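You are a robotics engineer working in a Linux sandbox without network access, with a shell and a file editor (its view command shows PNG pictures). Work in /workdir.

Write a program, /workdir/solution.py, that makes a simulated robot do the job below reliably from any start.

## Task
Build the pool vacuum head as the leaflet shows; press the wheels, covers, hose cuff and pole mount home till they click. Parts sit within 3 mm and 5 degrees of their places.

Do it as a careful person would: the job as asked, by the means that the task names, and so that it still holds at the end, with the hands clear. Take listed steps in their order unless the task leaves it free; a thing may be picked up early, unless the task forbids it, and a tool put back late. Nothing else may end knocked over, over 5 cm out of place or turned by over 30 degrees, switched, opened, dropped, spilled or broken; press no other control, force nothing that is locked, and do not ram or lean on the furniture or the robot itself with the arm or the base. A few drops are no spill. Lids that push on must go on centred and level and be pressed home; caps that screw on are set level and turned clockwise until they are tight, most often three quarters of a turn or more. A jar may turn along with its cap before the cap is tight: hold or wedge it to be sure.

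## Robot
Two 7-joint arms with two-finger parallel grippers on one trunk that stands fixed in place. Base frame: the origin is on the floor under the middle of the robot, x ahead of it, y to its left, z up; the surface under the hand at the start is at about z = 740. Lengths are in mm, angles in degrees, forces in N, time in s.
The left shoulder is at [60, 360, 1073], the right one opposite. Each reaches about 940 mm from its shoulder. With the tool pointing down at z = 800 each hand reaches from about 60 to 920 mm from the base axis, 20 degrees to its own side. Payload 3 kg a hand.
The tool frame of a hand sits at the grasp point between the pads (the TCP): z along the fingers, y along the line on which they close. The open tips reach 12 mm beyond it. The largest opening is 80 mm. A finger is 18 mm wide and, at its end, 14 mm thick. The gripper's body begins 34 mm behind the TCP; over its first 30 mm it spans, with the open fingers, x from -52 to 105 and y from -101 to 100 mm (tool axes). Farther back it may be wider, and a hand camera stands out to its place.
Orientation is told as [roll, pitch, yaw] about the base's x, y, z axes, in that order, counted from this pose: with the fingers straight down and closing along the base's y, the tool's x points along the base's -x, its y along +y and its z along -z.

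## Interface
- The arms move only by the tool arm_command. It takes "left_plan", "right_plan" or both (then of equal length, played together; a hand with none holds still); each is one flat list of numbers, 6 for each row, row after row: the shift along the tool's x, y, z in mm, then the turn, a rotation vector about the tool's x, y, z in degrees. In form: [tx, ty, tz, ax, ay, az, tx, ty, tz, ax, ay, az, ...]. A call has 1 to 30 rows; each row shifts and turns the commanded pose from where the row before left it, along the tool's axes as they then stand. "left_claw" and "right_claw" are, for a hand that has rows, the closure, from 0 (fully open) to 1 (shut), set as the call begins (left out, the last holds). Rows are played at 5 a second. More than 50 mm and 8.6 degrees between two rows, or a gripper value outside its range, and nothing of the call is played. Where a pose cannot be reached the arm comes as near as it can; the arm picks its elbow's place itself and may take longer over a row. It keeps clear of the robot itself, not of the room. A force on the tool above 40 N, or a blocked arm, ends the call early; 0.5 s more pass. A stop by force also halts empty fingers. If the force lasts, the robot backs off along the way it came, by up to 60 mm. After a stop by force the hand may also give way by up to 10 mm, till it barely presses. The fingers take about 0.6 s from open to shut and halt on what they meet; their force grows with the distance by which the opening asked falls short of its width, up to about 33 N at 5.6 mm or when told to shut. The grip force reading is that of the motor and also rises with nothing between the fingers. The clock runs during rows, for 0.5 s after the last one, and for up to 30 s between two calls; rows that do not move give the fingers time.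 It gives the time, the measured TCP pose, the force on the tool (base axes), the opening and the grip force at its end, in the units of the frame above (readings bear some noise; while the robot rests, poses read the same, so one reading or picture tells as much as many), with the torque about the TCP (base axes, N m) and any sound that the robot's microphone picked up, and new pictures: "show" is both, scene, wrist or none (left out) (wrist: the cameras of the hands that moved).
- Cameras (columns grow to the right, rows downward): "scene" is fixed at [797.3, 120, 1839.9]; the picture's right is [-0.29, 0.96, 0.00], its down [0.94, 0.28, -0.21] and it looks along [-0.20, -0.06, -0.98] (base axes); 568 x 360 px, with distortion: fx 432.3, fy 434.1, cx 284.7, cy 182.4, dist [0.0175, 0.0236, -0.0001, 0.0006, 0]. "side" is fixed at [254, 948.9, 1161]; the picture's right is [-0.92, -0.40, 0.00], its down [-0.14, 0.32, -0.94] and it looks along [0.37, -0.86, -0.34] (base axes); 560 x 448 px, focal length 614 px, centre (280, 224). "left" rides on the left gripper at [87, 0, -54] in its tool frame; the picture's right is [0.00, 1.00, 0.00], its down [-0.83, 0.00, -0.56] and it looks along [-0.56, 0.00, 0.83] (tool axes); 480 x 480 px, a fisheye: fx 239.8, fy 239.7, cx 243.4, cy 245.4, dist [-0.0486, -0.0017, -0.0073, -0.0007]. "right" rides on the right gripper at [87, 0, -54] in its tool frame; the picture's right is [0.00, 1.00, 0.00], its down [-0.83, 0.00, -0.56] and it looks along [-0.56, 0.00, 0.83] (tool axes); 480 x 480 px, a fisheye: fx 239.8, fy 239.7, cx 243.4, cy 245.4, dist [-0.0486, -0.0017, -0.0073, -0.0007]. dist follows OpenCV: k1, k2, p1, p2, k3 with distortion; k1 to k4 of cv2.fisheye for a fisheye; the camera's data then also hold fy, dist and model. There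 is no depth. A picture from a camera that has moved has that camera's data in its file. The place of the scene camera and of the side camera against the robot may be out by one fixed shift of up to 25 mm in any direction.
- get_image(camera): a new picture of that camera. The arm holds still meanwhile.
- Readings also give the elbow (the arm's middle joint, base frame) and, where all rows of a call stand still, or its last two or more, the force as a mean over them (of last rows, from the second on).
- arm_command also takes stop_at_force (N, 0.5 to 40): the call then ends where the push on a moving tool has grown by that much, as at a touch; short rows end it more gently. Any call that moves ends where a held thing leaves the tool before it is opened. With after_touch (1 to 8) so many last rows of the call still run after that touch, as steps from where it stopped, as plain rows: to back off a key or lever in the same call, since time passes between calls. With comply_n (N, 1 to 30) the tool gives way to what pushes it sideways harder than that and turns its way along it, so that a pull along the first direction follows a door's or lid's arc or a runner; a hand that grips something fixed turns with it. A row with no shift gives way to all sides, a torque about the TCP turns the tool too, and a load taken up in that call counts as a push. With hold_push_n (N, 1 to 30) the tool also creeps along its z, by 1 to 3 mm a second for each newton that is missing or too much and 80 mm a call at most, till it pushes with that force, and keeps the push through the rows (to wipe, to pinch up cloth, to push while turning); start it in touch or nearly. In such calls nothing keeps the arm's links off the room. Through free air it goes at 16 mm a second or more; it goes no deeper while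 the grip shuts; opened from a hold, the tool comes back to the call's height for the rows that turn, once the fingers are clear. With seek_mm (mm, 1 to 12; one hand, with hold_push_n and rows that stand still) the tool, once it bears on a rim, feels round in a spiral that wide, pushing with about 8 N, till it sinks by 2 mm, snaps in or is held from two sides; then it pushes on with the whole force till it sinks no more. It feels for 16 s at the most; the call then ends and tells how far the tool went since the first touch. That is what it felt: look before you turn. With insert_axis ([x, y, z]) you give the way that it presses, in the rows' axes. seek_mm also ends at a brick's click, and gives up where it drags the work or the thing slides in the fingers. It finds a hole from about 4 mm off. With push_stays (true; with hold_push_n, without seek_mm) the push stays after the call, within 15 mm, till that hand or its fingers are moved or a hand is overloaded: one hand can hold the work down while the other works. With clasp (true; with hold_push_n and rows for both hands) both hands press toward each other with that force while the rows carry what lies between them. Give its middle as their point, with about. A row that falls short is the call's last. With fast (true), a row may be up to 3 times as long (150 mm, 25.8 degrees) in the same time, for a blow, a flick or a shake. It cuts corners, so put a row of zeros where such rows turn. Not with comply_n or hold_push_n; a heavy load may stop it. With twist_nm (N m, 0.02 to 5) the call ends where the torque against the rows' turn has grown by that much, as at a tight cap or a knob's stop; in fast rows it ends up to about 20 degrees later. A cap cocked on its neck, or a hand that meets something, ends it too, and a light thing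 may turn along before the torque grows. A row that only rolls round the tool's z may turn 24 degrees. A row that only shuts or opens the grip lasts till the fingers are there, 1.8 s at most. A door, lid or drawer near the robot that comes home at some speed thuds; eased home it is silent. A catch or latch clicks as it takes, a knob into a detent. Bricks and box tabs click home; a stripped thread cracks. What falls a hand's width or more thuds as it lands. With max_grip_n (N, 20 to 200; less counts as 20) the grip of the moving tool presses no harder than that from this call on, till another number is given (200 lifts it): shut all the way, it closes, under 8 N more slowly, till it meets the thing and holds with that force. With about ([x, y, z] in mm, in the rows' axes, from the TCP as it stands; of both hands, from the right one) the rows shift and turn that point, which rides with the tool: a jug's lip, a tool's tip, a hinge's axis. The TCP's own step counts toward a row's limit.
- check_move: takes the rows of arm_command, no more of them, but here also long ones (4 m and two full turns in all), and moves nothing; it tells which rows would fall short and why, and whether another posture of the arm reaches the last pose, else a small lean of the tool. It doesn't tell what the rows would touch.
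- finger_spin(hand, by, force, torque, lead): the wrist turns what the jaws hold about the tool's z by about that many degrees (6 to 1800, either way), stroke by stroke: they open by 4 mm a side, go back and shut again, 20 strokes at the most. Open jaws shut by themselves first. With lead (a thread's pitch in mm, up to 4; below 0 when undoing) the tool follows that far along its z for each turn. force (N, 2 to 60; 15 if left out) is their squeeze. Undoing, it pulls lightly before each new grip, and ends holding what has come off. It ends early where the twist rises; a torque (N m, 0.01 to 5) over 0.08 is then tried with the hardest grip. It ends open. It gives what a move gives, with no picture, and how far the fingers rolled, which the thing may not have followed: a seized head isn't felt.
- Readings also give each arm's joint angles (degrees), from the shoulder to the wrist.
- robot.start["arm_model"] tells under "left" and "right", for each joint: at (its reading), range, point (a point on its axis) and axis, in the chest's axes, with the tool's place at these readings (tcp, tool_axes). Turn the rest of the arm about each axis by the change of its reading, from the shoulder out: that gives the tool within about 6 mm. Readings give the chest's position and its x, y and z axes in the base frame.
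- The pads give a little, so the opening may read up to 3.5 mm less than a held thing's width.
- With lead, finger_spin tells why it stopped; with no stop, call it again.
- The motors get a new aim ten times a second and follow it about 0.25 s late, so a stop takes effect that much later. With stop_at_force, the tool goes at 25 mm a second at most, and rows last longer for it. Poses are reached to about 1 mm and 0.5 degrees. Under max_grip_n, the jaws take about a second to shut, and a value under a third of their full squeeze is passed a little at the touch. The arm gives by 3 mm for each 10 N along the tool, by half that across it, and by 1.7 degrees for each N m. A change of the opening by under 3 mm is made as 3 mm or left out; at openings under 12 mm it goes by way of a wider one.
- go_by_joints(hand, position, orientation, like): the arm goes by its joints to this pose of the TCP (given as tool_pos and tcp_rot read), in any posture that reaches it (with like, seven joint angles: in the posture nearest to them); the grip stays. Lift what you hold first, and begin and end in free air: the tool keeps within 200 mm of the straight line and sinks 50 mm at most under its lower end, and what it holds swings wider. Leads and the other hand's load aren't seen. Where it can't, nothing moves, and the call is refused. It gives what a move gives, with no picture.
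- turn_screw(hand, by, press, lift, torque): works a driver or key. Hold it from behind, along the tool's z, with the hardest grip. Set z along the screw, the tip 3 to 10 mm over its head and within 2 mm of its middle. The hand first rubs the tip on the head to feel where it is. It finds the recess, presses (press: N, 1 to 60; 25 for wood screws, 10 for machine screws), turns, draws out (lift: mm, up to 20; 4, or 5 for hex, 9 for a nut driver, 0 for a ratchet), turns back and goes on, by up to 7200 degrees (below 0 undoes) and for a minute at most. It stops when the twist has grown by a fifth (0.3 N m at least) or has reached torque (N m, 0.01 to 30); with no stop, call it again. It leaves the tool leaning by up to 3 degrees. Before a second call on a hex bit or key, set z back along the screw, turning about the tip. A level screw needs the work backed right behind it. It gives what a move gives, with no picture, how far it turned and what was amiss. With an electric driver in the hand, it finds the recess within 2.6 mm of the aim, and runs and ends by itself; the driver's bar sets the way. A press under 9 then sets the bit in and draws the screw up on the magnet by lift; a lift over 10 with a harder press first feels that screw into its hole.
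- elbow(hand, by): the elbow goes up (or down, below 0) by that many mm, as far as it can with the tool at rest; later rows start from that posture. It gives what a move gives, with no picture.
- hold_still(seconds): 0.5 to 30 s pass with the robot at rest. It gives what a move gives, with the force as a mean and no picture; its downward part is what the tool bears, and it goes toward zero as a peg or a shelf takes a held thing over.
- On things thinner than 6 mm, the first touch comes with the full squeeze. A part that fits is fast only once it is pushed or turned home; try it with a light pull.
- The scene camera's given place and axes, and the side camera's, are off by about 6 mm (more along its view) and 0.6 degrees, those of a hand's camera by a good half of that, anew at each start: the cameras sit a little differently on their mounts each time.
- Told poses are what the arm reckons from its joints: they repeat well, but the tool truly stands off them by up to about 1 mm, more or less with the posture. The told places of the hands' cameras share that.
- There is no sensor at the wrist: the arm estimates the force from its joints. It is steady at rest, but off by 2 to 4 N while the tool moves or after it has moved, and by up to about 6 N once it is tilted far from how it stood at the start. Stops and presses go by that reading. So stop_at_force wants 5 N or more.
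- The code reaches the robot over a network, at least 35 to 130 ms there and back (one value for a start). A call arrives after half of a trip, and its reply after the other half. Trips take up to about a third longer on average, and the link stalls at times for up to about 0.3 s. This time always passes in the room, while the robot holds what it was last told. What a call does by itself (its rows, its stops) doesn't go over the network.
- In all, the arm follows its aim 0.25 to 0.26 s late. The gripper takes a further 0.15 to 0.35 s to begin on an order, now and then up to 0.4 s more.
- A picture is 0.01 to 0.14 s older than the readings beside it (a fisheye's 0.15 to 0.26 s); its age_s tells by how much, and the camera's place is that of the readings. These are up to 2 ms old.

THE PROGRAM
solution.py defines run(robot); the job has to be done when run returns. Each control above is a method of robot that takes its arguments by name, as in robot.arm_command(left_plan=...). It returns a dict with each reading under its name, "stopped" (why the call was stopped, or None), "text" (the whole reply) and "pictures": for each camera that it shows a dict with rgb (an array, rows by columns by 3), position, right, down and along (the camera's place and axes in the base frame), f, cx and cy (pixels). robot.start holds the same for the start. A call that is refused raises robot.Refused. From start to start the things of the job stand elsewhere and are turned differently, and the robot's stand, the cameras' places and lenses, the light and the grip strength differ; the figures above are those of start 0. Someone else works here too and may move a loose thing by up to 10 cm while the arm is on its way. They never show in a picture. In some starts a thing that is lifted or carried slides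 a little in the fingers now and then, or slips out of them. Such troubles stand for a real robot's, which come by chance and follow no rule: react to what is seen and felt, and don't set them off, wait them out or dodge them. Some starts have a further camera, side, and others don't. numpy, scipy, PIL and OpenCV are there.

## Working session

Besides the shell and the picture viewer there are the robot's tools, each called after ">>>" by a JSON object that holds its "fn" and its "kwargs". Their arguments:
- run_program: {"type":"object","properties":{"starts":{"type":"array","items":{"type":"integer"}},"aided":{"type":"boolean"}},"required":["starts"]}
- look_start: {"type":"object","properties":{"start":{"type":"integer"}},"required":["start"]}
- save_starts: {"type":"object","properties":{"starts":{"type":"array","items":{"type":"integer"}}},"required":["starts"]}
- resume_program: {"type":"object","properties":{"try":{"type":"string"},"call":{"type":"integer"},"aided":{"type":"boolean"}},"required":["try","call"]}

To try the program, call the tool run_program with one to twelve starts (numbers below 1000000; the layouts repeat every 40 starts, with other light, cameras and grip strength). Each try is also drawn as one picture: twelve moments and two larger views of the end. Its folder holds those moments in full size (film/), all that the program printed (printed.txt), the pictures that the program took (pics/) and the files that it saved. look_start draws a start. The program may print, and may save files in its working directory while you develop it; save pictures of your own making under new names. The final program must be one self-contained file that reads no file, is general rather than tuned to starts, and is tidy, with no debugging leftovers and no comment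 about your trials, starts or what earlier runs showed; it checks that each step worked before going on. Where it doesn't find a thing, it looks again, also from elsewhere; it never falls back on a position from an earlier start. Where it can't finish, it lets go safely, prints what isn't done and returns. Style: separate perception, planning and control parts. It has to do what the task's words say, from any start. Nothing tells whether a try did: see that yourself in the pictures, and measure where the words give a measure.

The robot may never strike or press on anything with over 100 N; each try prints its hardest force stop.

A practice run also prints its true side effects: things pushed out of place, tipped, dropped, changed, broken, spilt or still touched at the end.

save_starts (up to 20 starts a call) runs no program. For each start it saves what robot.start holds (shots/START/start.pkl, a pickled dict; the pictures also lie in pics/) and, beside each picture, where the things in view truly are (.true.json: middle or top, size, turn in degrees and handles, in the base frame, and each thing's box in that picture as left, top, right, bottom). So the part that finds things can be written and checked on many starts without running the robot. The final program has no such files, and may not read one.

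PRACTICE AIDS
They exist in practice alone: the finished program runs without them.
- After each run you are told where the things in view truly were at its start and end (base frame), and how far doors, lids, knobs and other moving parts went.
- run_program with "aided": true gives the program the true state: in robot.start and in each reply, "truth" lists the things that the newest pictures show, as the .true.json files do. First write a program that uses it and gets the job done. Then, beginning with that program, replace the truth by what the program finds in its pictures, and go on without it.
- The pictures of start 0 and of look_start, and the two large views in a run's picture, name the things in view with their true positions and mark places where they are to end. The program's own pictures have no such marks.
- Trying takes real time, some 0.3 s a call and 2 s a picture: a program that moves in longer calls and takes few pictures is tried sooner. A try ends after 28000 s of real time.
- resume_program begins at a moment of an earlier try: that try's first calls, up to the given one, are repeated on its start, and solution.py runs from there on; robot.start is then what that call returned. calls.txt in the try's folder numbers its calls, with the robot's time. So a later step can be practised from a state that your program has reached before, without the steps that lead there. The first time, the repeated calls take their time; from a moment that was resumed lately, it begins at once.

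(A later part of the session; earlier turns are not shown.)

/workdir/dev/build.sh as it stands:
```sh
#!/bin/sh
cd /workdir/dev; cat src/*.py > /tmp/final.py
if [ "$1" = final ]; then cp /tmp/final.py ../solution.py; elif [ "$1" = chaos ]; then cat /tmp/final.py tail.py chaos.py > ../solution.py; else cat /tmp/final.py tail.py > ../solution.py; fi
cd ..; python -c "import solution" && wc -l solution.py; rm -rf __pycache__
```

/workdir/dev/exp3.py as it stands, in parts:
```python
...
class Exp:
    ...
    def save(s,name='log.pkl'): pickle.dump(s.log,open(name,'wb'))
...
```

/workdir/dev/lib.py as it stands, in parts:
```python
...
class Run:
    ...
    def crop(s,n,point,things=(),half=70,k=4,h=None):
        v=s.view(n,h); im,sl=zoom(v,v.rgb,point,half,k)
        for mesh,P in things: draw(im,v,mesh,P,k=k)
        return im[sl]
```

```bash
cd /workdir/dev; ./build.sh final; md5sum ../solution.py; python rep2.py 030 | cut -c1-500; for s in 176 178 179 180 182 183; do echo "== $s"; grep -B9 -E "would not go|held up|no free way" ../runs/030_start$s/trace.txt | cut -c1-170 | head -44; done
```

```text
2162 solution.py
3738f576c315f41940ffd3654342d829  ../solution.py
===== 030_start176
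cx2 ins ! cx2 ins ! cx2 ins ! cx3 ins ! c ins sits c ins sits c ins sits c ins sitsx5 c ins ! sitsx2 c ins ! cx2 ins ! cx2 ins !
===== 030_start178
cx2 ins ! cx2 ins ! cx2 ins ! cx2 ins ! c ins sits c ins sits c ins sits c ins sitsx5 c ins SLIP sitsx4 c ins ! sitsx2 c ins ! cx2 ins ! c down cx2 ins !
===== 030_start179
cx2 ins ! c SLIP c slid cx2 ins ! cx2 ins ! c SLIP R down cx2 ins ! c ins sits c ins sits c ins sits c ins sitsx5 c ins ! sitsx2 c ins ! cx2 ins ! cx2 ins !
===== 030_start180
c ins ! cx2 ins ! cx2 ins ! cx2 ins ! c ins sits c ins sits c ins SLIP R down c ins sits c ins sitsx5 c ins ! sitsx2 c down sitsx2 c ins ! cx2 ins ! cx2 ins !
===== 030_start182
cx2 ins ! cx2 ins ! cx2 ins ! cx2 ins ! c ins sits c ins sits c ins sits c ins sitsx5 c ins ! sitsx2 c ins ! cx2 ins ! cx2 ins !
===== 030_start183
c SLIP cx2 ins ! cx2 ins ! cx3 ins ! cx2 ins SLIP cx2 ins ! c ins sits c ins sits c ins sits c ins sitsx5 c ins ! sitsx2 c ins ! cx2 ins ! cx2 ins nogo ins !
== 176
== 178
== 179
== 180
== 182
== 183
 940.7 #438 INSERT right seat 0 cost 1.5 lean 0
 952.1 #441    hold True 0.1 0.1 0.4 -0.1 -0.1 0.1 SLID sup 0.57 0.56
 952.1 #441    follow body 1 True q0.67 646.6 122.7 739.8 d -0.6 0.2 -0.4 0.1deg 
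 956.0 #443    hold True -0.7 -0.2 -0.7 0.1 0.5 -6.3 SLID sup 0.49 0.42
 956.0 #443    follow body 1 True q0.66 646.9 122.4 740.2 d 0.3 -0.3 0.4 0.1deg 
 961.3 #446    glide right STOP {'pace': 1.0, 'touch': 6} to goal -0.2 -0.4 -6.6 part in body 1.1 40.8 72.1
 963.2 #447    glide right ran {'pace': 1.0} to goal -0.5 -0.4 -0.4 part in body 5.2 36.6 72.8
 964.8 #448    glide right ran {'pace': 1.0} to goal -0.1 -1.1 -2.8 part in body 3.9 36.7 71.3
 966.9 #449    glide right ran {'pace': 2.0} to goal -0.8 0.4 -5.9 part in body 0.3 44.8 71.9
 966.9 #449 SETBACK the pole mount would not go in
```

```bash
cd /workdir/runs/029_start179; ls pics | head -8; ls pics | wc -l; grep -n hold_still calls.txt; grep -v -E "(go_by_joints|arm_command)$" calls.txt | head; ls pics | grep png | tr '\n' ' ' | cut -c1-3000
```

```text
000_left.json
000_left.png
000_right.json
000_right.png
000_scene.json
000_scene.png
000_side.json
000_side.png
276
251:251 542.6 s hold_still
251 542.6 s hold_still
000_left.png 000_right.png 000_scene.png 000_side.png 003_left.png 006_left.png 008_left.png 011_left.png 013_left.png 016_left.png 019_right.png 022_right.png 025_right.png 027_right.png 030_right.png 032_right.png 035_right.png 037_right.png 040_right.png 044_left.png 046_left.png 049_left.png 053_left.png 055_left.png 066_left.png 068_left.png 068_right.png 079_right.png 081_right.png 088_right.png 093_left.png 095_left.png 106_left.png 108_left.png 108_right.png 118_right.png 120_right.png 127_right.png 132_left.png 134_left.png 145_left.png 147_left.png 147_right.png 156_right.png 158_right.png 165_right.png 169_left.png 172_left.png 181_left.png 183_left.png 183_right.png 192_right.png 194_right.png 201_right.png 204_right.png 206_right.png 213_right.png 215_right.png 224_right.png 227_right.png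 230_right.png 232_right.png 239_right.png 241_right.png 250_right.png 252_right.png 256_right.png 258_right.png 264_right.png 266_right.png 276_right.png 278_right.png 281_right.png 283_right.png 292_right.png 294_right.png 297_right.png 299_right.png 310_right.png 312_left.png 312_right.png 326_left.png 328_left.png 328_right.png 341_right.png 343_left.png 343_right.png 354_left.png 356_left.png 365_left.png 367_left.png 377_left.png 379_left.png 388_left.png 395_left.png 397_left.png 401_right.png 403_right.png 410_right.png 412_right.png 421_right.png 423_right.png 425_right.png 427_right.png 430_right.png 433_right.png 439_right.png 441_right.png 451_right.png 453_right.png 455_right.png 459_right.png 461_right.png 467_right.png 469_right.png 479_right.png 484_left.png 486_left.png 494_left.png 499_left.png 505_left.png 508_left.png 511_left.png 513_left.png 522_left.png 524_left.png 524_right.png 533_right.png 535_right.png 541_right.png 545_left.png 547_left.png 556_left.png 558_left.png 558_right.png 567_right.png 569_right.png 579_right.png 
```

```bash
cd /workdir/runs/029_start179/pics; python - <<'E'
from PIL import Image, ImageDraw
names='278_right 292_right 294_right 297_right 299_right 310_right 312_left 326_left 328_right 341_right 343_left 354_left 356_left 365_left 367_left 377_left 379_left 388_left 395_left 397_left'.split()
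S=Image.new('RGB',(5*360,4*360))
for i,n in enumerate(names):
    im=Image.open(n+'.png').convert('RGB').crop((120,90,360,330)).resize((360,360),Image.BICUBIC).point(lambda v:min(255,int(v*1.4)))
    ImageDraw.Draw(im).text((4,4),n,fill=(255,0,0)); S.paste(im,(i%5*360,i//5*360))
S.save('/workdir/out/m.png')
E
```

```text
(no output)
```

View /workdir/out/m.png

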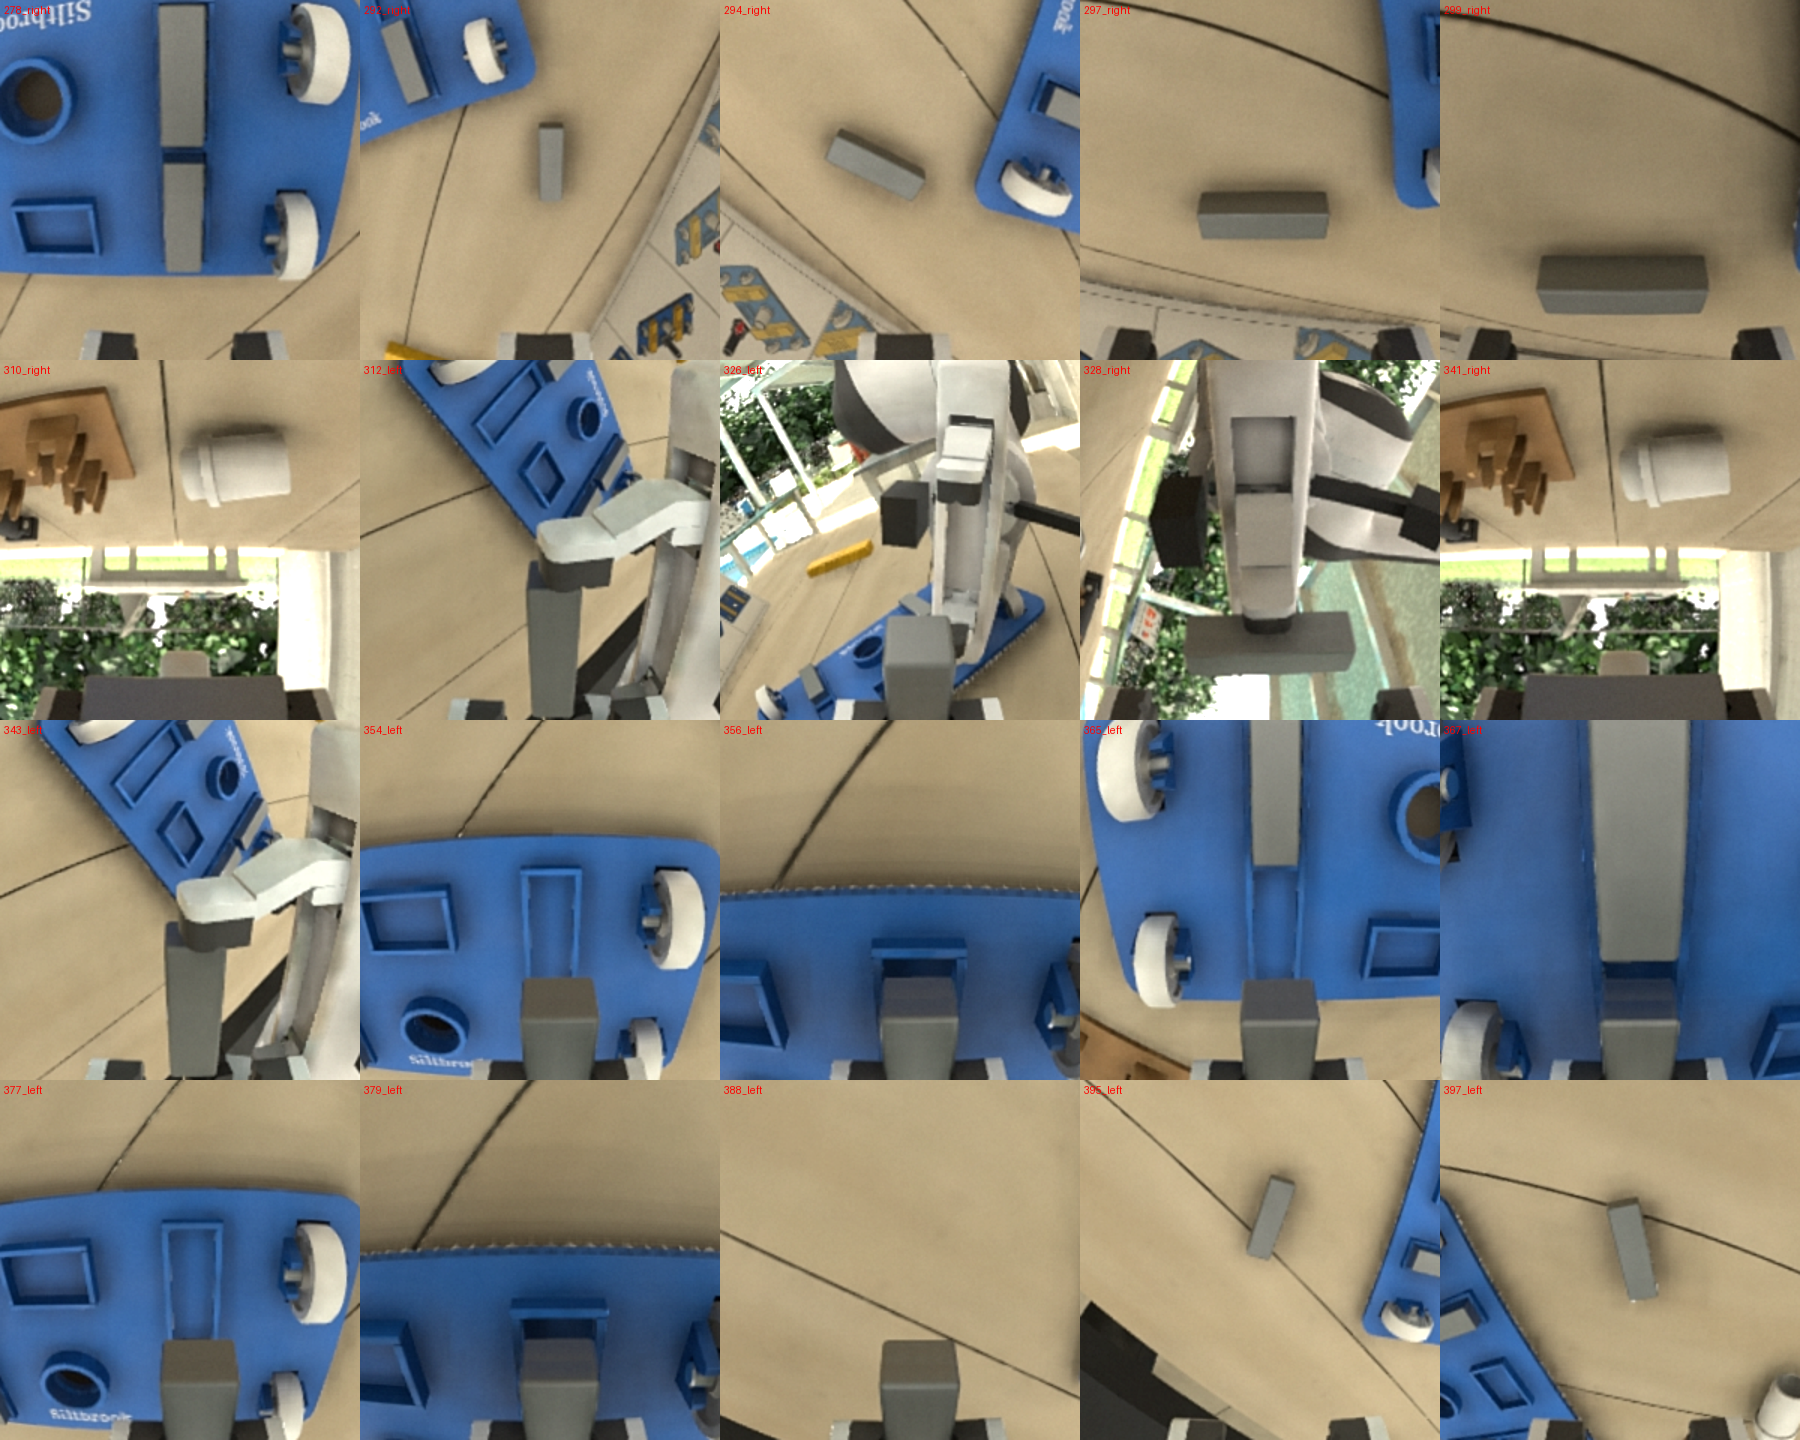

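>>> {"fn": "run_program", "kwargs": {"starts": [186,187,188,189,190,191,192,193,194,195,196,197]}}

```text
start 186: the program ran to its end; ended at 895 s after 419 calls; force stops 0; side effects: none; picture: runs/031_start186/film.png
truly, at the start (base frame, mm): vacuum head body middle [591.0, 27.0, 755.0], turned -92.0 degrees; ballast weight middle [714.0, -60.0, 748.0], turned 32.0 degrees; ballast weight middle [442.0, 76.0, 748.0], turned 132.0 degrees; ballast weight middle [478.0, -220.0, 748.0], turned 118.0 degrees; ballast weight middle [658.0, -176.0, 748.0], turned -42.0 degrees; wheel middle [351.0, 193.0, 754.0], turned 88.0 degrees; wheel middle [404.0, 303.0, 754.0], turned -20.0 degrees; wheel middle [700.0, 381.0, 754.0], turned -24.0 degrees; wheel middle [804.0, 359.0, 754.0], turned 13.0 degrees; weight cover middle [599.0, -294.0, 750.0], turned -74.0 degrees; weight cover middle [732.0, -407.0, 750.0], turned -87.0 degrees; hose cuff middle [731.0, 86.0, 761.0], turned -33.0 degrees; pole mount middle [594.0, 456.0, 754.0], turned -86.0 degrees; wheel holder middle [590.0, 305.0, 758.0], turned -90.0 degrees; leaflet middle [898.0, -35.0, 873.0], turned -86.0 degrees
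truly, at the end (base frame, mm): vacuum head body middle [594.0, 25.0, 755.0], turned -91.0 degrees; ballast weight middle [561.0, 94.0, 761.0], turned 89.0 degrees; ballast weight middle [629.0, 92.0, 761.0], turned -91.0 degrees; ballast weight middle [558.0, -42.0, 761.0], turned -91.0 degrees; ballast weight middle [625.0, -43.0, 761.0], turned -91.0 degrees; wheel middle [642.0, 146.0, 763.0], turned 89.0 degrees; wheel middle [550.0, 148.0, 763.0], turned -91.0 degrees; wheel middle [545.0, -96.0, 763.0], turned 89.0 degrees; wheel middle [637.0, -98.0, 763.0], turned -91.0 degrees; weight cover middle [595.0, 93.0, 763.0], turned -91.0 degrees; weight cover middle [592.0, -43.0, 763.0], turned 89.0 degrees; hose cuff middle [568.0, 26.0, 783.0], turned 61.0 degrees; pole mount middle [638.0, 24.0, 803.0], turned -91.0 degrees; wheel holder middle [590.0, 305.0, 758.0], turned -90.0 degrees
The vacuum head is built.

start 187: the program ran to its end; ended at 1029 s after 472 calls; force stops 0; side effects: none; picture: runs/031_start187/film.png
truly, at the start (base frame, mm): vacuum head body middle [704.0, 79.0, 755.0], turned -98.0 degrees; ballast weight middle [428.0, 41.0, 748.0], turned 13.0 degrees; ballast weight middle [787.0, -124.0, 748.0], turned -73.0 degrees; ballast weight middle [749.0, -185.0, 748.0], turned -119.0 degrees; ballast weight middle [778.0, -348.0, 748.0], turned 175.0 degrees; wheel middle [460.0, 279.0, 754.0], turned 19.0 degrees; wheel middle [751.0, 504.0, 754.0], turned 5.0 degrees; wheel middle [614.0, 485.0, 754.0], turned 13.0 degrees; wheel middle [551.0, 83.0, 754.0], turned 38.0 degrees; weight cover middle [483.0, -381.0, 750.0], turned -129.0 degrees; weight cover middle [616.0, -188.0, 750.0], turned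 -142.0 degrees; hose cuff middle [795.0, 339.0, 761.0], turned -77.0 degrees; pole mount middle [861.0, 457.0, 754.0], turned -56.0 degrees; wheel holder middle [640.0, 355.0, 758.0], turned -90.0 degrees
truly, at the end (base frame, mm): vacuum head body middle [720.0, 88.0, 755.0], turned -90.0 degrees; ballast weight middle [755.0, 155.0, 761.0], turned 90.0 degrees; ballast weight middle [688.0, 156.0, 761.0], turned 90.0 degrees; ballast weight middle [685.0, 20.0, 761.0], turned 89.0 degrees; ballast weight middle [753.0, 19.0, 761.0], turned -91.0 degrees; wheel middle [767.0, 209.0, 763.0], turned 90.0 degrees; wheel middle [765.0, -35.0, 763.0], turned 89.0 degrees; wheel middle [673.0, -34.0, 763.0], turned -91.0 degrees; wheel middle [675.0, 210.0, 763.0], turned 90.0 degrees; weight cover middle [721.0, 156.0, 763.0], turned 90.0 degrees; weight cover middle [720.0, 20.0, 763.0], turned 90.0 degrees; hose cuff middle [694.0, 88.0, 783.0], turned 107.0 degrees; pole mount middle [764.0, 87.0, 803.0], turned -90.0 degrees
Setback: a weight is not in its pocket.
Setback: the right hand was held up on its way.
Setback: the pole mount would not go in.
The vacuum head is built.

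start 188: the program ran to its end; ended at 1026 s after 447 calls; force stops 0; side effects: none; picture: runs/031_start188/film.png
truly, at the start (base frame, mm): vacuum head body middle [710.0, 0.0, 755.0], turned -90.0 degrees; ballast weight middle [570.0, -82.0, 748.0], turned -141.0 degrees; ballast weight middle [648.0, -243.0, 748.0], turned 170.0 degrees; ballast weight middle [728.0, -250.0, 748.0], turned -163.0 degrees; ballast weight middle [837.0, -128.0, 748.0], turned -147.0 degrees; wheel middle [467.0, 201.0, 754.0], turned -160.0 degrees; wheel middle [809.0, 198.0, 754.0], turned 52.0 degrees; wheel middle [643.0, 388.0, 754.0], turned 63.0 degrees; wheel middle [587.0, 97.0, 754.0], turned 42.0 degrees; weight cover middle [553.0, -364.0, 750.0], turned -74.0 degrees; weight cover middle [733.0, -474.0, 750.0], turned 62.0 degrees; hose cuff middle [912.0, 312.0, 761.0], turned 38.0 degrees; pole mount middle [456.0, 95.0, 754.0], turned 102.0 degrees; wheel holder middle [690.0, 255.0, 758.0], turned -90.0 degrees
truly, at the end (base frame, mm): vacuum head body middle [717.0, -3.0, 755.0], turned -90.0 degrees; ballast weight middle [683.0, 66.0, 761.0], turned 90.0 degrees; ballast weight middle [683.0, -70.0, 761.0], turned 90.0 degrees; ballast weight middle [750.0, -70.0, 761.0], turned 90.0 degrees; ballast weight middle [751.0, 65.0, 761.0], turned 90.0 degrees; wheel middle [672.0, 120.0, 763.0], turned -90.0 degrees; wheel middle [671.0, -124.0, 763.0], turned -90.0 degrees; wheel middle [763.0, -125.0, 763.0], turned 90.0 degrees; wheel middle [764.0, 119.0, 763.0], turned -89.0 degrees; weight cover middle [717.0, -71.0, 763.0], turned 90.0 degrees; weight cover middle [718.0, 65.0, 763.0], turned 90.0 degrees; hose cuff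 middle [691.0, -3.0, 783.0], turned -22.0 degrees; pole mount middle [761.0, -3.0, 803.0], turned 90.0 degrees
The vacuum head is built.

start 189: the program ran to its end; ended at 889 s after 419 calls; force stops 0; side effects: none; picture: runs/031_start189/film.png
truly, at the start (base frame, mm): vacuum head body middle [499.0, 117.0, 755.0], turned -15.0 degrees; ballast weight middle [544.0, -76.0, 748.0], turned 54.0 degrees; ballast weight middle [726.0, -348.0, 748.0], turned -159.0 degrees; ballast weight middle [718.0, 14.0, 748.0], turned -165.0 degrees; ballast weight middle [831.0, -213.0, 748.0], turned 48.0 degrees; wheel middle [607.0, 508.0, 754.0], turned -134.0 degrees; wheel middle [717.0, 129.0, 754.0], turned 140.0 degrees; wheel middle [375.0, 299.0, 754.0], turned 177.0 degrees; wheel middle [736.0, 376.0, 754.0], turned 166.0 degrees; weight cover middle [460.0, -268.0, 750.0], turned -33.0 degrees; weight cover middle [574.0, -247.0, 750.0], turned 14.0 degrees; hose cuff middle [742.0, 244.0, 761.0], turned -1.0 degrees; pole mount middle [910.0, 425.0, 754.0], turned 73.0 degrees; wheel holder middle [590.0, 355.0, 758.0], turned -90.0 degrees
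truly, at the end (base frame, mm): vacuum head body middle [505.0, 120.0, 755.0], turned -15.0 degrees; ballast weight middle [447.0, 170.0, 761.0], turned -15.0 degrees; ballast weight middle [561.0, 71.0, 761.0], turned -15.0 degrees; ballast weight middle [578.0, 135.0, 761.0], turned 165.0 degrees; ballast weight middle [430.0, 105.0, 761.0], turned -15.0 degrees; wheel middle [634.0, 133.0, 763.0], turned 165.0 degrees; wheel middle [375.0, 108.0, 763.0], turned 165.0 degrees; wheel middle [399.0, 196.0, 763.0], turned 165.0 degrees; wheel middle [611.0, 44.0, 763.0], turned 165.0 degrees; weight cover middle [439.0, 138.0, 763.0], turned -15.0 degrees; weight cover middle [570.0, 103.0, 763.0], turned -15.0 degrees; hose cuff middle [498.0, 95.0, 783.0], turned 72.0 degrees; pole mount middle [516.0, 163.0, 803.0], turned 165.0 degrees; wheel holder middle [590.0, 355.0, 758.0], turned -90.0 degrees
The vacuum head is built.

start 190: the program ran to its end; ended at 840 s after 398 calls; force stops 0; side effects: none; picture: runs/031_start190/film.png
truly, at the start (base frame, mm): vacuum head body middle [637.0, -26.0, 755.0], turned -151.0 degrees; ballast weight middle [524.0, -201.0, 748.0], turned -85.0 degrees; ballast weight middle [711.0, -475.0, 748.0], turned -70.0 degrees; ballast weight middle [595.0, -225.0, 748.0], turned 154.0 degrees; ballast weight middle [691.0, -262.0, 748.0], turned 80.0 degrees; wheel middle [749.0, 193.0, 754.0], turned -157.0 degrees; wheel middle [499.0, 198.0, 754.0], turned 74.0 degrees; wheel middle [507.0, 315.0, 754.0], turned -1.0 degrees; wheel middle [759.0, 266.0, 754.0], turned 130.0 degrees; weight cover middle [592.0, -384.0, 750.0], turned 74.0 degrees; weight cover middle [799.0, -366.0, 750.0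], turned -37.0 degrees; hose cuff middle [848.0, 328.0, 761.0], turned -73.0 degrees; pole mount middle [681.0, 369.0, 754.0], turned -79.0 degrees; wheel holder middle [640.0, 255.0, 758.0], turned -90.0 degrees
truly, at the end (base frame, mm): vacuum head body middle [639.0, -30.0, 755.0], turned -152.0 degrees; ballast weight middle [683.0, 33.0, 761.0], turned 29.0 degrees; ballast weight middle [715.0, -27.0, 761.0], turned 28.0 degrees; ballast weight middle [563.0, -33.0, 761.0], turned -152.0 degrees; ballast weight middle [596.0, -91.0, 761.0], turned -152.0 degrees; wheel middle [769.0, -13.0, 763.0], turned 28.0 degrees; wheel middle [725.0, 68.0, 763.0], turned 29.0 degrees; wheel middle [554.0, -129.0, 763.0], turned -151.0 degrees; wheel middle [510.0, -48.0, 763.0], turned -152.0 degrees; weight cover middle [699.0, 2.0, 763.0], turned -152.0 degrees; weight cover middle [579.0, -63.0, 763.0], turned 28.0 degrees; hose cuff middle [627.0, -7.0, 783.0], turned 56.0 degrees; pole mount middle [660.0, -69.0, 803.0], turned 29.0 degrees
The vacuum head is built.

start 191: the program ran to its end; ended at 1233 s after 537 calls; force stops 0; side effects: none; picture: runs/031_start191/film.png
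truly, at the start (base frame, mm): vacuum head body middle [651.0, 90.0, 755.0], turned 84.0 degrees; ballast weight middle [484.0, -192.0, 748.0], turned -115.0 degrees; ballast weight middle [509.0, 124.0, 748.0], turned -87.0 degrees; ballast weight middle [804.0, -14.0, 748.0], turned -149.0 degrees; ballast weight middle [481.0, -68.0, 748.0], turned -106.0 degrees; wheel middle [819.0, 510.0, 754.0], turned 44.0 degrees; wheel middle [449.0, 374.0, 754.0], turned -72.0 degrees; wheel middle [745.0, 515.0, 754.0], turned 151.0 degrees; wheel middle [438.0, 290.0, 754.0], turned 179.0 degrees; weight cover middle [697.0, -182.0, 750.0], turned 64.0 degrees; weight cover middle [588.0, -309.0, 750.0], turned -137.0 degrees; hose cuff middle [813.0, 127.0, 761.0], turned 93.0 degrees; pole mount middle [618.0, 527.0, 754.0], turned 65.0 degrees; wheel holder middle [640.0, 405.0, 758.0], turned -90.0 degrees
truly, at the end (base frame, mm): vacuum head body middle [654.0, 93.0, 755.0], turned 84.0 degrees; ballast weight middle [680.0, 23.0, 761.0], turned -97.0 degrees; ballast weight middle [628.0, 164.0, 761.0], turned -96.0 degrees; ballast weight middle [613.0, 29.0, 761.0], turned 83.0 degrees; ballast weight middle [695.0, 156.0, 761.0], turned 84.0 degrees; wheel middle [686.0, -33.0, 763.0], turned 83.0 degrees; wheel middle [595.0, -23.0, 763.0], turned -96.0 degrees; wheel middle [714.0, 209.0, 763.0], turned -96.0 degrees; wheel middle [623.0, 220.0, 763.0], turned -96.0 degrees; weight cover middle [662.0, 161.0, 763.0], turned -97.0 degrees; weight cover middle [647.0, 26.0, 763.0], turned -96.0 degrees; hose cuff middle [680.0, 90.0, 783.0], turned 88.0 degrees; pole mount middle [611.0, 98.0, 803.0], turned -96.0 degrees; wheel holder middle [640.0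, 405.0, 758.0], turned -90.0 degrees
Setback: the wheel slipped out of the fingers.
Setback: the weight slipped out of the fingers.
Setback: the weight slipped out of the fingers.
Setback: the way to the weight is not free.
Setback: the cover is no longer where it was.
The vacuum head is built.

start 192: the program ran to its end; ended at 1037 s after 457 calls; force stops 0; side effects: none; picture: runs/031_start192/film.png
truly, at the start (base frame, mm): vacuum head body middle [539.0, 105.0, 755.0], turned 149.0 degrees; ballast weight middle [615.0, -353.0, 748.0], turned -118.0 degrees; ballast weight middle [572.0, -140.0, 748.0], turned 93.0 degrees; ballast weight middle [550.0, -81.0, 748.0], turned 58.0 degrees; ballast weight middle [705.0, -166.0, 748.0], turned -61.0 degrees; wheel middle [772.0, 487.0, 754.0], turned -126.0 degrees; wheel middle [404.0, 442.0, 754.0], turned 166.0 degrees; wheel middle [445.0, 313.0, 754.0], turned -150.0 degrees; wheel middle [870.0, 287.0, 754.0], turned 139.0 degrees; weight cover middle [656.0, -239.0, 750.0], turned 75.0 degrees; weight cover middle [464.0, -336.0, 750.0], turned 2.0 degrees; hose cuff middle [780.0, 395.0, 761.0], turned -149.0 degrees; pole mount middle [669.0, 521.0, 754.0], turned -158.0 degrees; wheel holder middle [590.0, 355.0, 758.0], turned -90.0 degrees
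truly, at the end (base frame, mm): vacuum head body middle [537.0, 106.0, 755.0], turned 150.0 degrees; ballast weight middle [579.0, 43.0, 761.0], turned -31.0 degrees; ballast weight middle [461.0, 111.0, 761.0], turned 150.0 degrees; ballast weight middle [495.0, 169.0, 761.0], turned -30.0 degrees; ballast weight middle [613.0, 101.0, 761.0], turned -30.0 degrees; wheel middle [619.0, 5.0, 763.0], turned 150.0 degrees; wheel middle [665.0, 84.0, 763.0], turned -30.0 degrees; wheel middle [455.0, 207.0, 763.0], turned -30.0 degrees; wheel middle [408.0, 128.0, 763.0], turned -30.0 degrees; weight cover middle [595.0, 72.0, 763.0], turned -30.0 degrees; weight cover middle [478.0, 140.0, 763.0], turned -30.0 degrees; hose cuff middle [550.0, 128.0, 783.0], turned 68.0 degrees; pole mount middle [515.0, 68.0, 803.0], turned 150.0 degrees; wheel holder middle [590.0, 355.0, 758.0], turned -90.0 degrees
Setback: the wheel slipped out of the fingers.
Setback: the wheel slipped out of the fingers.
The vacuum head is built.

start 193: the program ran to its end; ended at 882 s after 407 calls; force stops 0; side effects: none; picture: runs/031_start193/film.png
truly, at the start (base frame, mm): vacuum head body middle [663.0, 162.0, 755.0], turned 103.0 degrees; ballast weight middle [578.0, -78.0, 748.0], turned -117.0 degrees; ballast weight middle [799.0, -262.0, 748.0], turned -117.0 degrees; ballast weight middle [737.0, -196.0, 748.0], turned -143.0 degrees; ballast weight middle [441.0, -161.0, 748.0], turned -27.0 degrees; wheel middle [454.0, 262.0, 754.0], turned 165.0 degrees; wheel middle [590.0, 540.0, 754.0], turned 139.0 degrees; wheel middle [449.0, 159.0, 754.0], turned -96.0 degrees; wheel middle [447.0, 394.0, 754.0], turned 124.0 degrees; weight cover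 middle [566.0, -160.0, 750.0], turned -87.0 degrees; weight cover middle [543.0, -289.0, 750.0], turned 125.0 degrees; hose cuff middle [839.0, 374.0, 761.0], turned -38.0 degrees; pole mount middle [715.0, 466.0, 754.0], turned -155.0 degrees; wheel holder middle [590.0, 405.0, 758.0], turned -90.0 degrees; leaflet middle [924.0, 23.0, 873.0], turned -89.0 degrees
truly, at the end (base frame, mm): vacuum head body middle [666.0, 162.0, 755.0], turned 102.0 degrees; ballast weight middle [685.0, 234.0, 761.0], turned -78.0 degrees; ballast weight middle [647.0, 88.0, 761.0], turned 102.0 degrees; ballast weight middle [713.0, 103.0, 761.0], turned 102.0 degrees; ballast weight middle [619.0, 220.0, 761.0], turned -78.0 degrees; wheel middle [595.0, 271.0, 763.0], turned 103.0 degrees; wheel middle [647.0, 33.0, 763.0], turned -77.0 degrees; wheel middle [685.0, 291.0, 763.0], turned -78.0 degrees; wheel middle [737.0, 52.0, 763.0], turned -78.0 degrees; weight cover middle [652.0, 228.0, 763.0], turned 103.0 degrees; weight cover middle [681.0, 95.0, 763.0], turned 102.0 degrees; hose cuff middle [692.0, 167.0, 783.0], turned -95.0 degrees; pole mount middle [623.0, 152.0, 803.0], turned -78.0 degrees; wheel holder middle [590.0, 405.0, 758.0], turned -90.0 degrees
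The vacuum head is built.

start 194: the program ran to its end; ended at 964 s after 465 calls; force stops 0; side effects: none; picture: runs/031_start194/film.png
truly, at the start (base frame, mm): vacuum head body middle [610.0, -50.0, 755.0], turned -90.0 degrees; ballast weight middle [436.0, -396.0, 748.0], turned -144.0 degrees; ballast weight middle [429.0, -40.0, 748.0], turned 52.0 degrees; ballast weight middle [548.0, -264.0, 748.0], turned 22.0 degrees; ballast weight middle [730.0, 67.0, 748.0], turned -170.0 degrees; wheel middle [463.0, 103.0, 754.0], turned 49.0 degrees; wheel middle [747.0, 158.0, 754.0], turned -94.0 degrees; wheel middle [475.0, 229.0, 754.0], turned 171.0 degrees; wheel middle [786.0, 242.0, 754.0], turned -77.0 degrees; weight cover middle [663.0, -266.0, 750.0], turned -96.0 degrees; weight cover middle [714.0, -359.0, 750.0], turned 97.0 degrees; hose cuff middle [755.0, -54.0, 761.0], turned -66.0 degrees; pole mount middle [680.0, 364.0, 754.0], turned 138.0 degrees; wheel holder middle [590.0, 205.0, 758.0], turned -90.0 degrees
truly, at the end (base frame, mm): vacuum head body middle [613.0, -49.0, 755.0], turned -91.0 degrees; ballast weight middle [579.0, 19.0, 761.0], turned -91.0 degrees; ballast weight middle [579.0, -115.0, 761.0], turned 89.0 degrees; ballast weight middle [646.0, -117.0, 761.0], turned -91.0 degrees; ballast weight middle [647.0, 18.0, 761.0], turned 89.0 degrees; wheel middle [569.0, 74.0, 763.0], turned 90.0 degrees; wheel middle [565.0, -170.0, 763.0], turned -91.0 degrees; wheel middle [661.0, 73.0, 763.0], turned 90.0 degrees; wheel middle [657.0, -171.0, 763.0], turned 89.0 degrees; weight cover middle [614.0, 19.0, 763.0], turned -91.0 degrees; weight cover middle [612.0, -117.0, 763.0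], turned -91.0 degrees; hose cuff middle [587.0, -48.0, 783.0], turned -92.0 degrees; pole mount middle [657.0, -49.0, 803.0], turned -91.0 degrees
Setback: the weight is no longer where it was.
The vacuum head is built.

start 195: the program ran to its end; ended at 844 s after 395 calls; force stops 0; side effects: none; picture: runs/031_start195/film.png
truly, at the start (base frame, mm): vacuum head body middle [535.0, 60.0, 755.0], turned -61.0 degrees; ballast weight middle [735.0, 109.0, 748.0], turned -6.0 degrees; ballast weight middle [645.0, -220.0, 748.0], turned -115.0 degrees; ballast weight middle [634.0, -274.0, 748.0], turned -79.0 degrees; ballast weight middle [786.0, -93.0, 748.0], turned 118.0 degrees; wheel middle [821.0, 309.0, 754.0], turned 148.0 degrees; wheel middle [766.0, 7.0, 754.0], turned -142.0 degrees; wheel middle [728.0, 399.0, 754.0], turned -31.0 degrees; wheel middle [527.0, 308.0, 754.0], turned -108.0 degrees; weight cover middle [621.0, -423.0, 750.0], turned -66.0 degrees; weight cover middle [782.0, -266.0, 750.0], turned -175.0 degrees; hose cuff middle [773.0, 240.0, 761.0], turned 14.0 degrees; pole mount middle [600.0, 432.0, 754.0], turned -105.0 degrees; wheel holder middle [640.0, 305.0, 758.0], turned -90.0 degrees
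truly, at the end (base frame, mm): vacuum head body middle [535.0, 59.0, 755.0], turned -61.0 degrees; ballast weight middle [531.0, 134.0, 761.0], turned 119.0 degrees; ballast weight middle [598.0, 17.0, 761.0], turned 119.0 degrees; ballast weight middle [539.0, -16.0, 761.0], turned 119.0 degrees; ballast weight middle [472.0, 102.0, 761.0], turned 119.0 degrees; wheel middle [635.0, -25.0, 763.0], turned -61.0 degrees; wheel middle [516.0, 188.0, 763.0], turned -61.0 degrees; wheel middle [555.0, -70.0, 763.0], turned 119.0 degrees; wheel middle [435.0, 143.0, 763.0], turned -61.0 degrees; weight cover middle [502.0, 119.0, 763.0], turned -61.0 degrees; weight cover middle [568.0, 0.0, 763.0], turned -61.0 degrees; hose cuff middle [513.0, 47.0, 783.0], turned 164.0 degrees; pole mount middle [574.0, 81.0, 803.0], turned 119.0 degrees
The vacuum head is built.

start 196: the program ran to its end; ended at 871 s after 418 calls; force stops 0; side effects: none; picture: runs/031_start196/film.png
truly, at the start (base frame, mm): vacuum head body middle [567.0, -91.0, 755.0], turned 25.0 degrees; ballast weight middle [841.0, -78.0, 748.0], turned 142.0 degrees; ballast weight middle [830.0, -502.0, 748.0], turned -44.0 degrees; ballast weight middle [744.0, -366.0, 748.0], turned -53.0 degrees; ballast weight middle [780.0, -113.0, 748.0], turned -23.0 degrees; wheel middle [727.0, 415.0, 754.0], turned 53.0 degrees; wheel middle [799.0, 11.0, 754.0], turned 104.0 degrees; wheel middle [680.0, 105.0, 754.0], turned -41.0 degrees; wheel middle [602.0, 114.0, 754.0], turned 107.0 degrees; weight cover middle [678.0, -267.0, 750.0], turned 87.0 degrees; weight cover middle [519.0, -357.0, 750.0], turned 45.0 degrees; hose cuff middle [846.0, 283.0, 761.0], turned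 153.0 degrees; pole mount middle [836.0, 142.0, 754.0], turned 19.0 degrees; wheel holder middle [690.0, 255.0, 758.0], turned -90.0 degrees
truly, at the end (base frame, mm): vacuum head body middle [569.0, -91.0, 755.0], turned 24.0 degrees; ballast weight middle [493.0, -87.0, 761.0], turned 24.0 degrees; ballast weight middle [617.0, -32.0, 761.0], turned 24.0 degrees; ballast weight middle [522.0, -148.0, 761.0], turned 24.0 degrees; ballast weight middle [646.0, -93.0, 761.0], turned 24.0 degrees; wheel middle [477.0, -182.0, 763.0], turned -156.0 degrees; wheel middle [439.0, -98.0, 763.0], turned -156.0 degrees; wheel middle [700.0, -83.0, 763.0], turned -156.0 degrees; wheel middle [662.0, 1.0, 763.0], turned -156.0 degrees; weight cover middle [632.0, -63.0, 763.0], turned -156.0 degrees; weight cover middle [507.0, -118.0, 763.0], turned -156.0 degrees; hose cuff middle [580.0, -114.0, 783.0], turned 41.0 degrees; pole mount middle [552.0, -50.0, 803.0], turned -156.0 degrees
Setback: the weight is no longer where it was.
Setback: the weight would not go in.
The vacuum head is built.

start 197: the program ran to its end; ended at 936 s after 432 calls; force stops 0; side effects: none; picture: runs/031_start197/film.png
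truly, at the start (base frame, mm): vacuum head body middle [610.0, 50.0, 755.0], turned -90.0 degrees; ballast weight middle [465.0, 85.0, 748.0], turned 102.0 degrees; ballast weight middle [337.0, -164.0, 748.0], turned -12.0 degrees; ballast weight middle [682.0, -222.0, 748.0], turned 175.0 degrees; ballast weight middle [666.0, -143.0, 748.0], turned -73.0 degrees; wheel middle [724.0, 456.0, 754.0], turned 15.0 degrees; wheel middle [652.0, 253.0, 754.0], turned -151.0 degrees; wheel middle [727.0, 244.0, 754.0], turned 90.0 degrees; wheel middle [745.0, -24.0, 754.0], turned -32.0 degrees; weight cover middle [437.0, -178.0, 750.0], turned 121.0 degrees; weight cover middle [571.0, -390.0, 750.0], turned -70.0 degrees; hose cuff middle [679.0, 382.0, 761.0], turned -18.0 degrees; pole mount middle [585.0, 411.0, 754.0], turned 12.0 degrees; wheel holder middle [498.0, 352.0, 758.0], turned -124.0 degrees
truly, at the end (base frame, mm): vacuum head body middle [610.0, 52.0, 755.0], turned -89.0 degrees; ballast weight middle [644.0, 120.0, 761.0], turned 90.0 degrees; ballast weight middle [576.0, 119.0, 761.0], turned -89.0 degrees; ballast weight middle [644.0, -15.0, 761.0], turned 91.0 degrees; ballast weight middle [577.0, -16.0, 761.0], turned -89.0 degrees; wheel middle [658.0, -70.0, 763.0], turned 91.0 degrees; wheel middle [566.0, -71.0, 763.0], turned 91.0 degrees; wheel middle [563.0, 173.0, 763.0], turned 91.0 degrees; wheel middle [655.0, 174.0, 763.0], turned -90.0 degrees; weight cover middle [609.0, 120.0, 763.0], turned -89.0 degrees; weight cover middle [611.0, -16.0, 763.0], turned 91.0 degrees; hose cuff middle [584.0, 51.0, 783.0], turned -31.0 degrees; pole mount middle [654.0, 52.0, 803.0], turned -89.0 degrees; wheel holder middle [498.0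, 352.0, 758.0], turned -124.0 degrees
Setback: the wheel slipped out of the fingers.
The vacuum head is built.
```

```bash
cd /workdir; md5sum solution.py /tmp/final_029.py; wc -l solution.py; python3 -m py_compile solution.py && echo compiled; grep -nE "open\(|imread|pickle|np\.load|truth|imwrite|savez" solution.py | head; ls; cat dev/ends.py
```

```text
3738f576c315f41940ffd3654342d829  solution.py
3738f576c315f41940ffd3654342d829  /tmp/final_029.py
2162 solution.py
compiled
__pycache__
dev
out
pics
runs
shots
solution.py
start0
import sys,re,numpy as np
S={'W':[(x,y) for x in(-68,68) for y in(-33.7,33.7)],'H':[(x,y) for x in(-122,122) for y in(-46,46)],'C':[(-68,0),(68,0)],'U':[(0,-26)],'P':[(0,44)]}
for l in open(sys.argv[1]):
    d={k:np.array(v.split(),float).reshape(-1,3) for k,v in re.findall(r'([A-Z]) ([-\d ]+)',l)}
    bx,by,a=d['B'][0]; c,s=np.cos(np.radians(a)),np.sin(np.radians(a)); off=ang=0
    for k,seats in S.items():
        loc=(d[k][:,:2]-(bx,by))@np.array([[c,-s],[s,c]]); D=np.linalg.norm(loc[:,None]-np.array(seats),axis=2)
        assert sorted(D.argmin(1))==list(range(len(seats))); off=max(off,D.min(1).max())
        if k!='U': ang=max(ang,np.abs((d[k][:,2]-a+90)%180-90).max())
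    print(l[:3],'worst offset %.1f mm, worst turn %.0f deg'%(off,ang))
```

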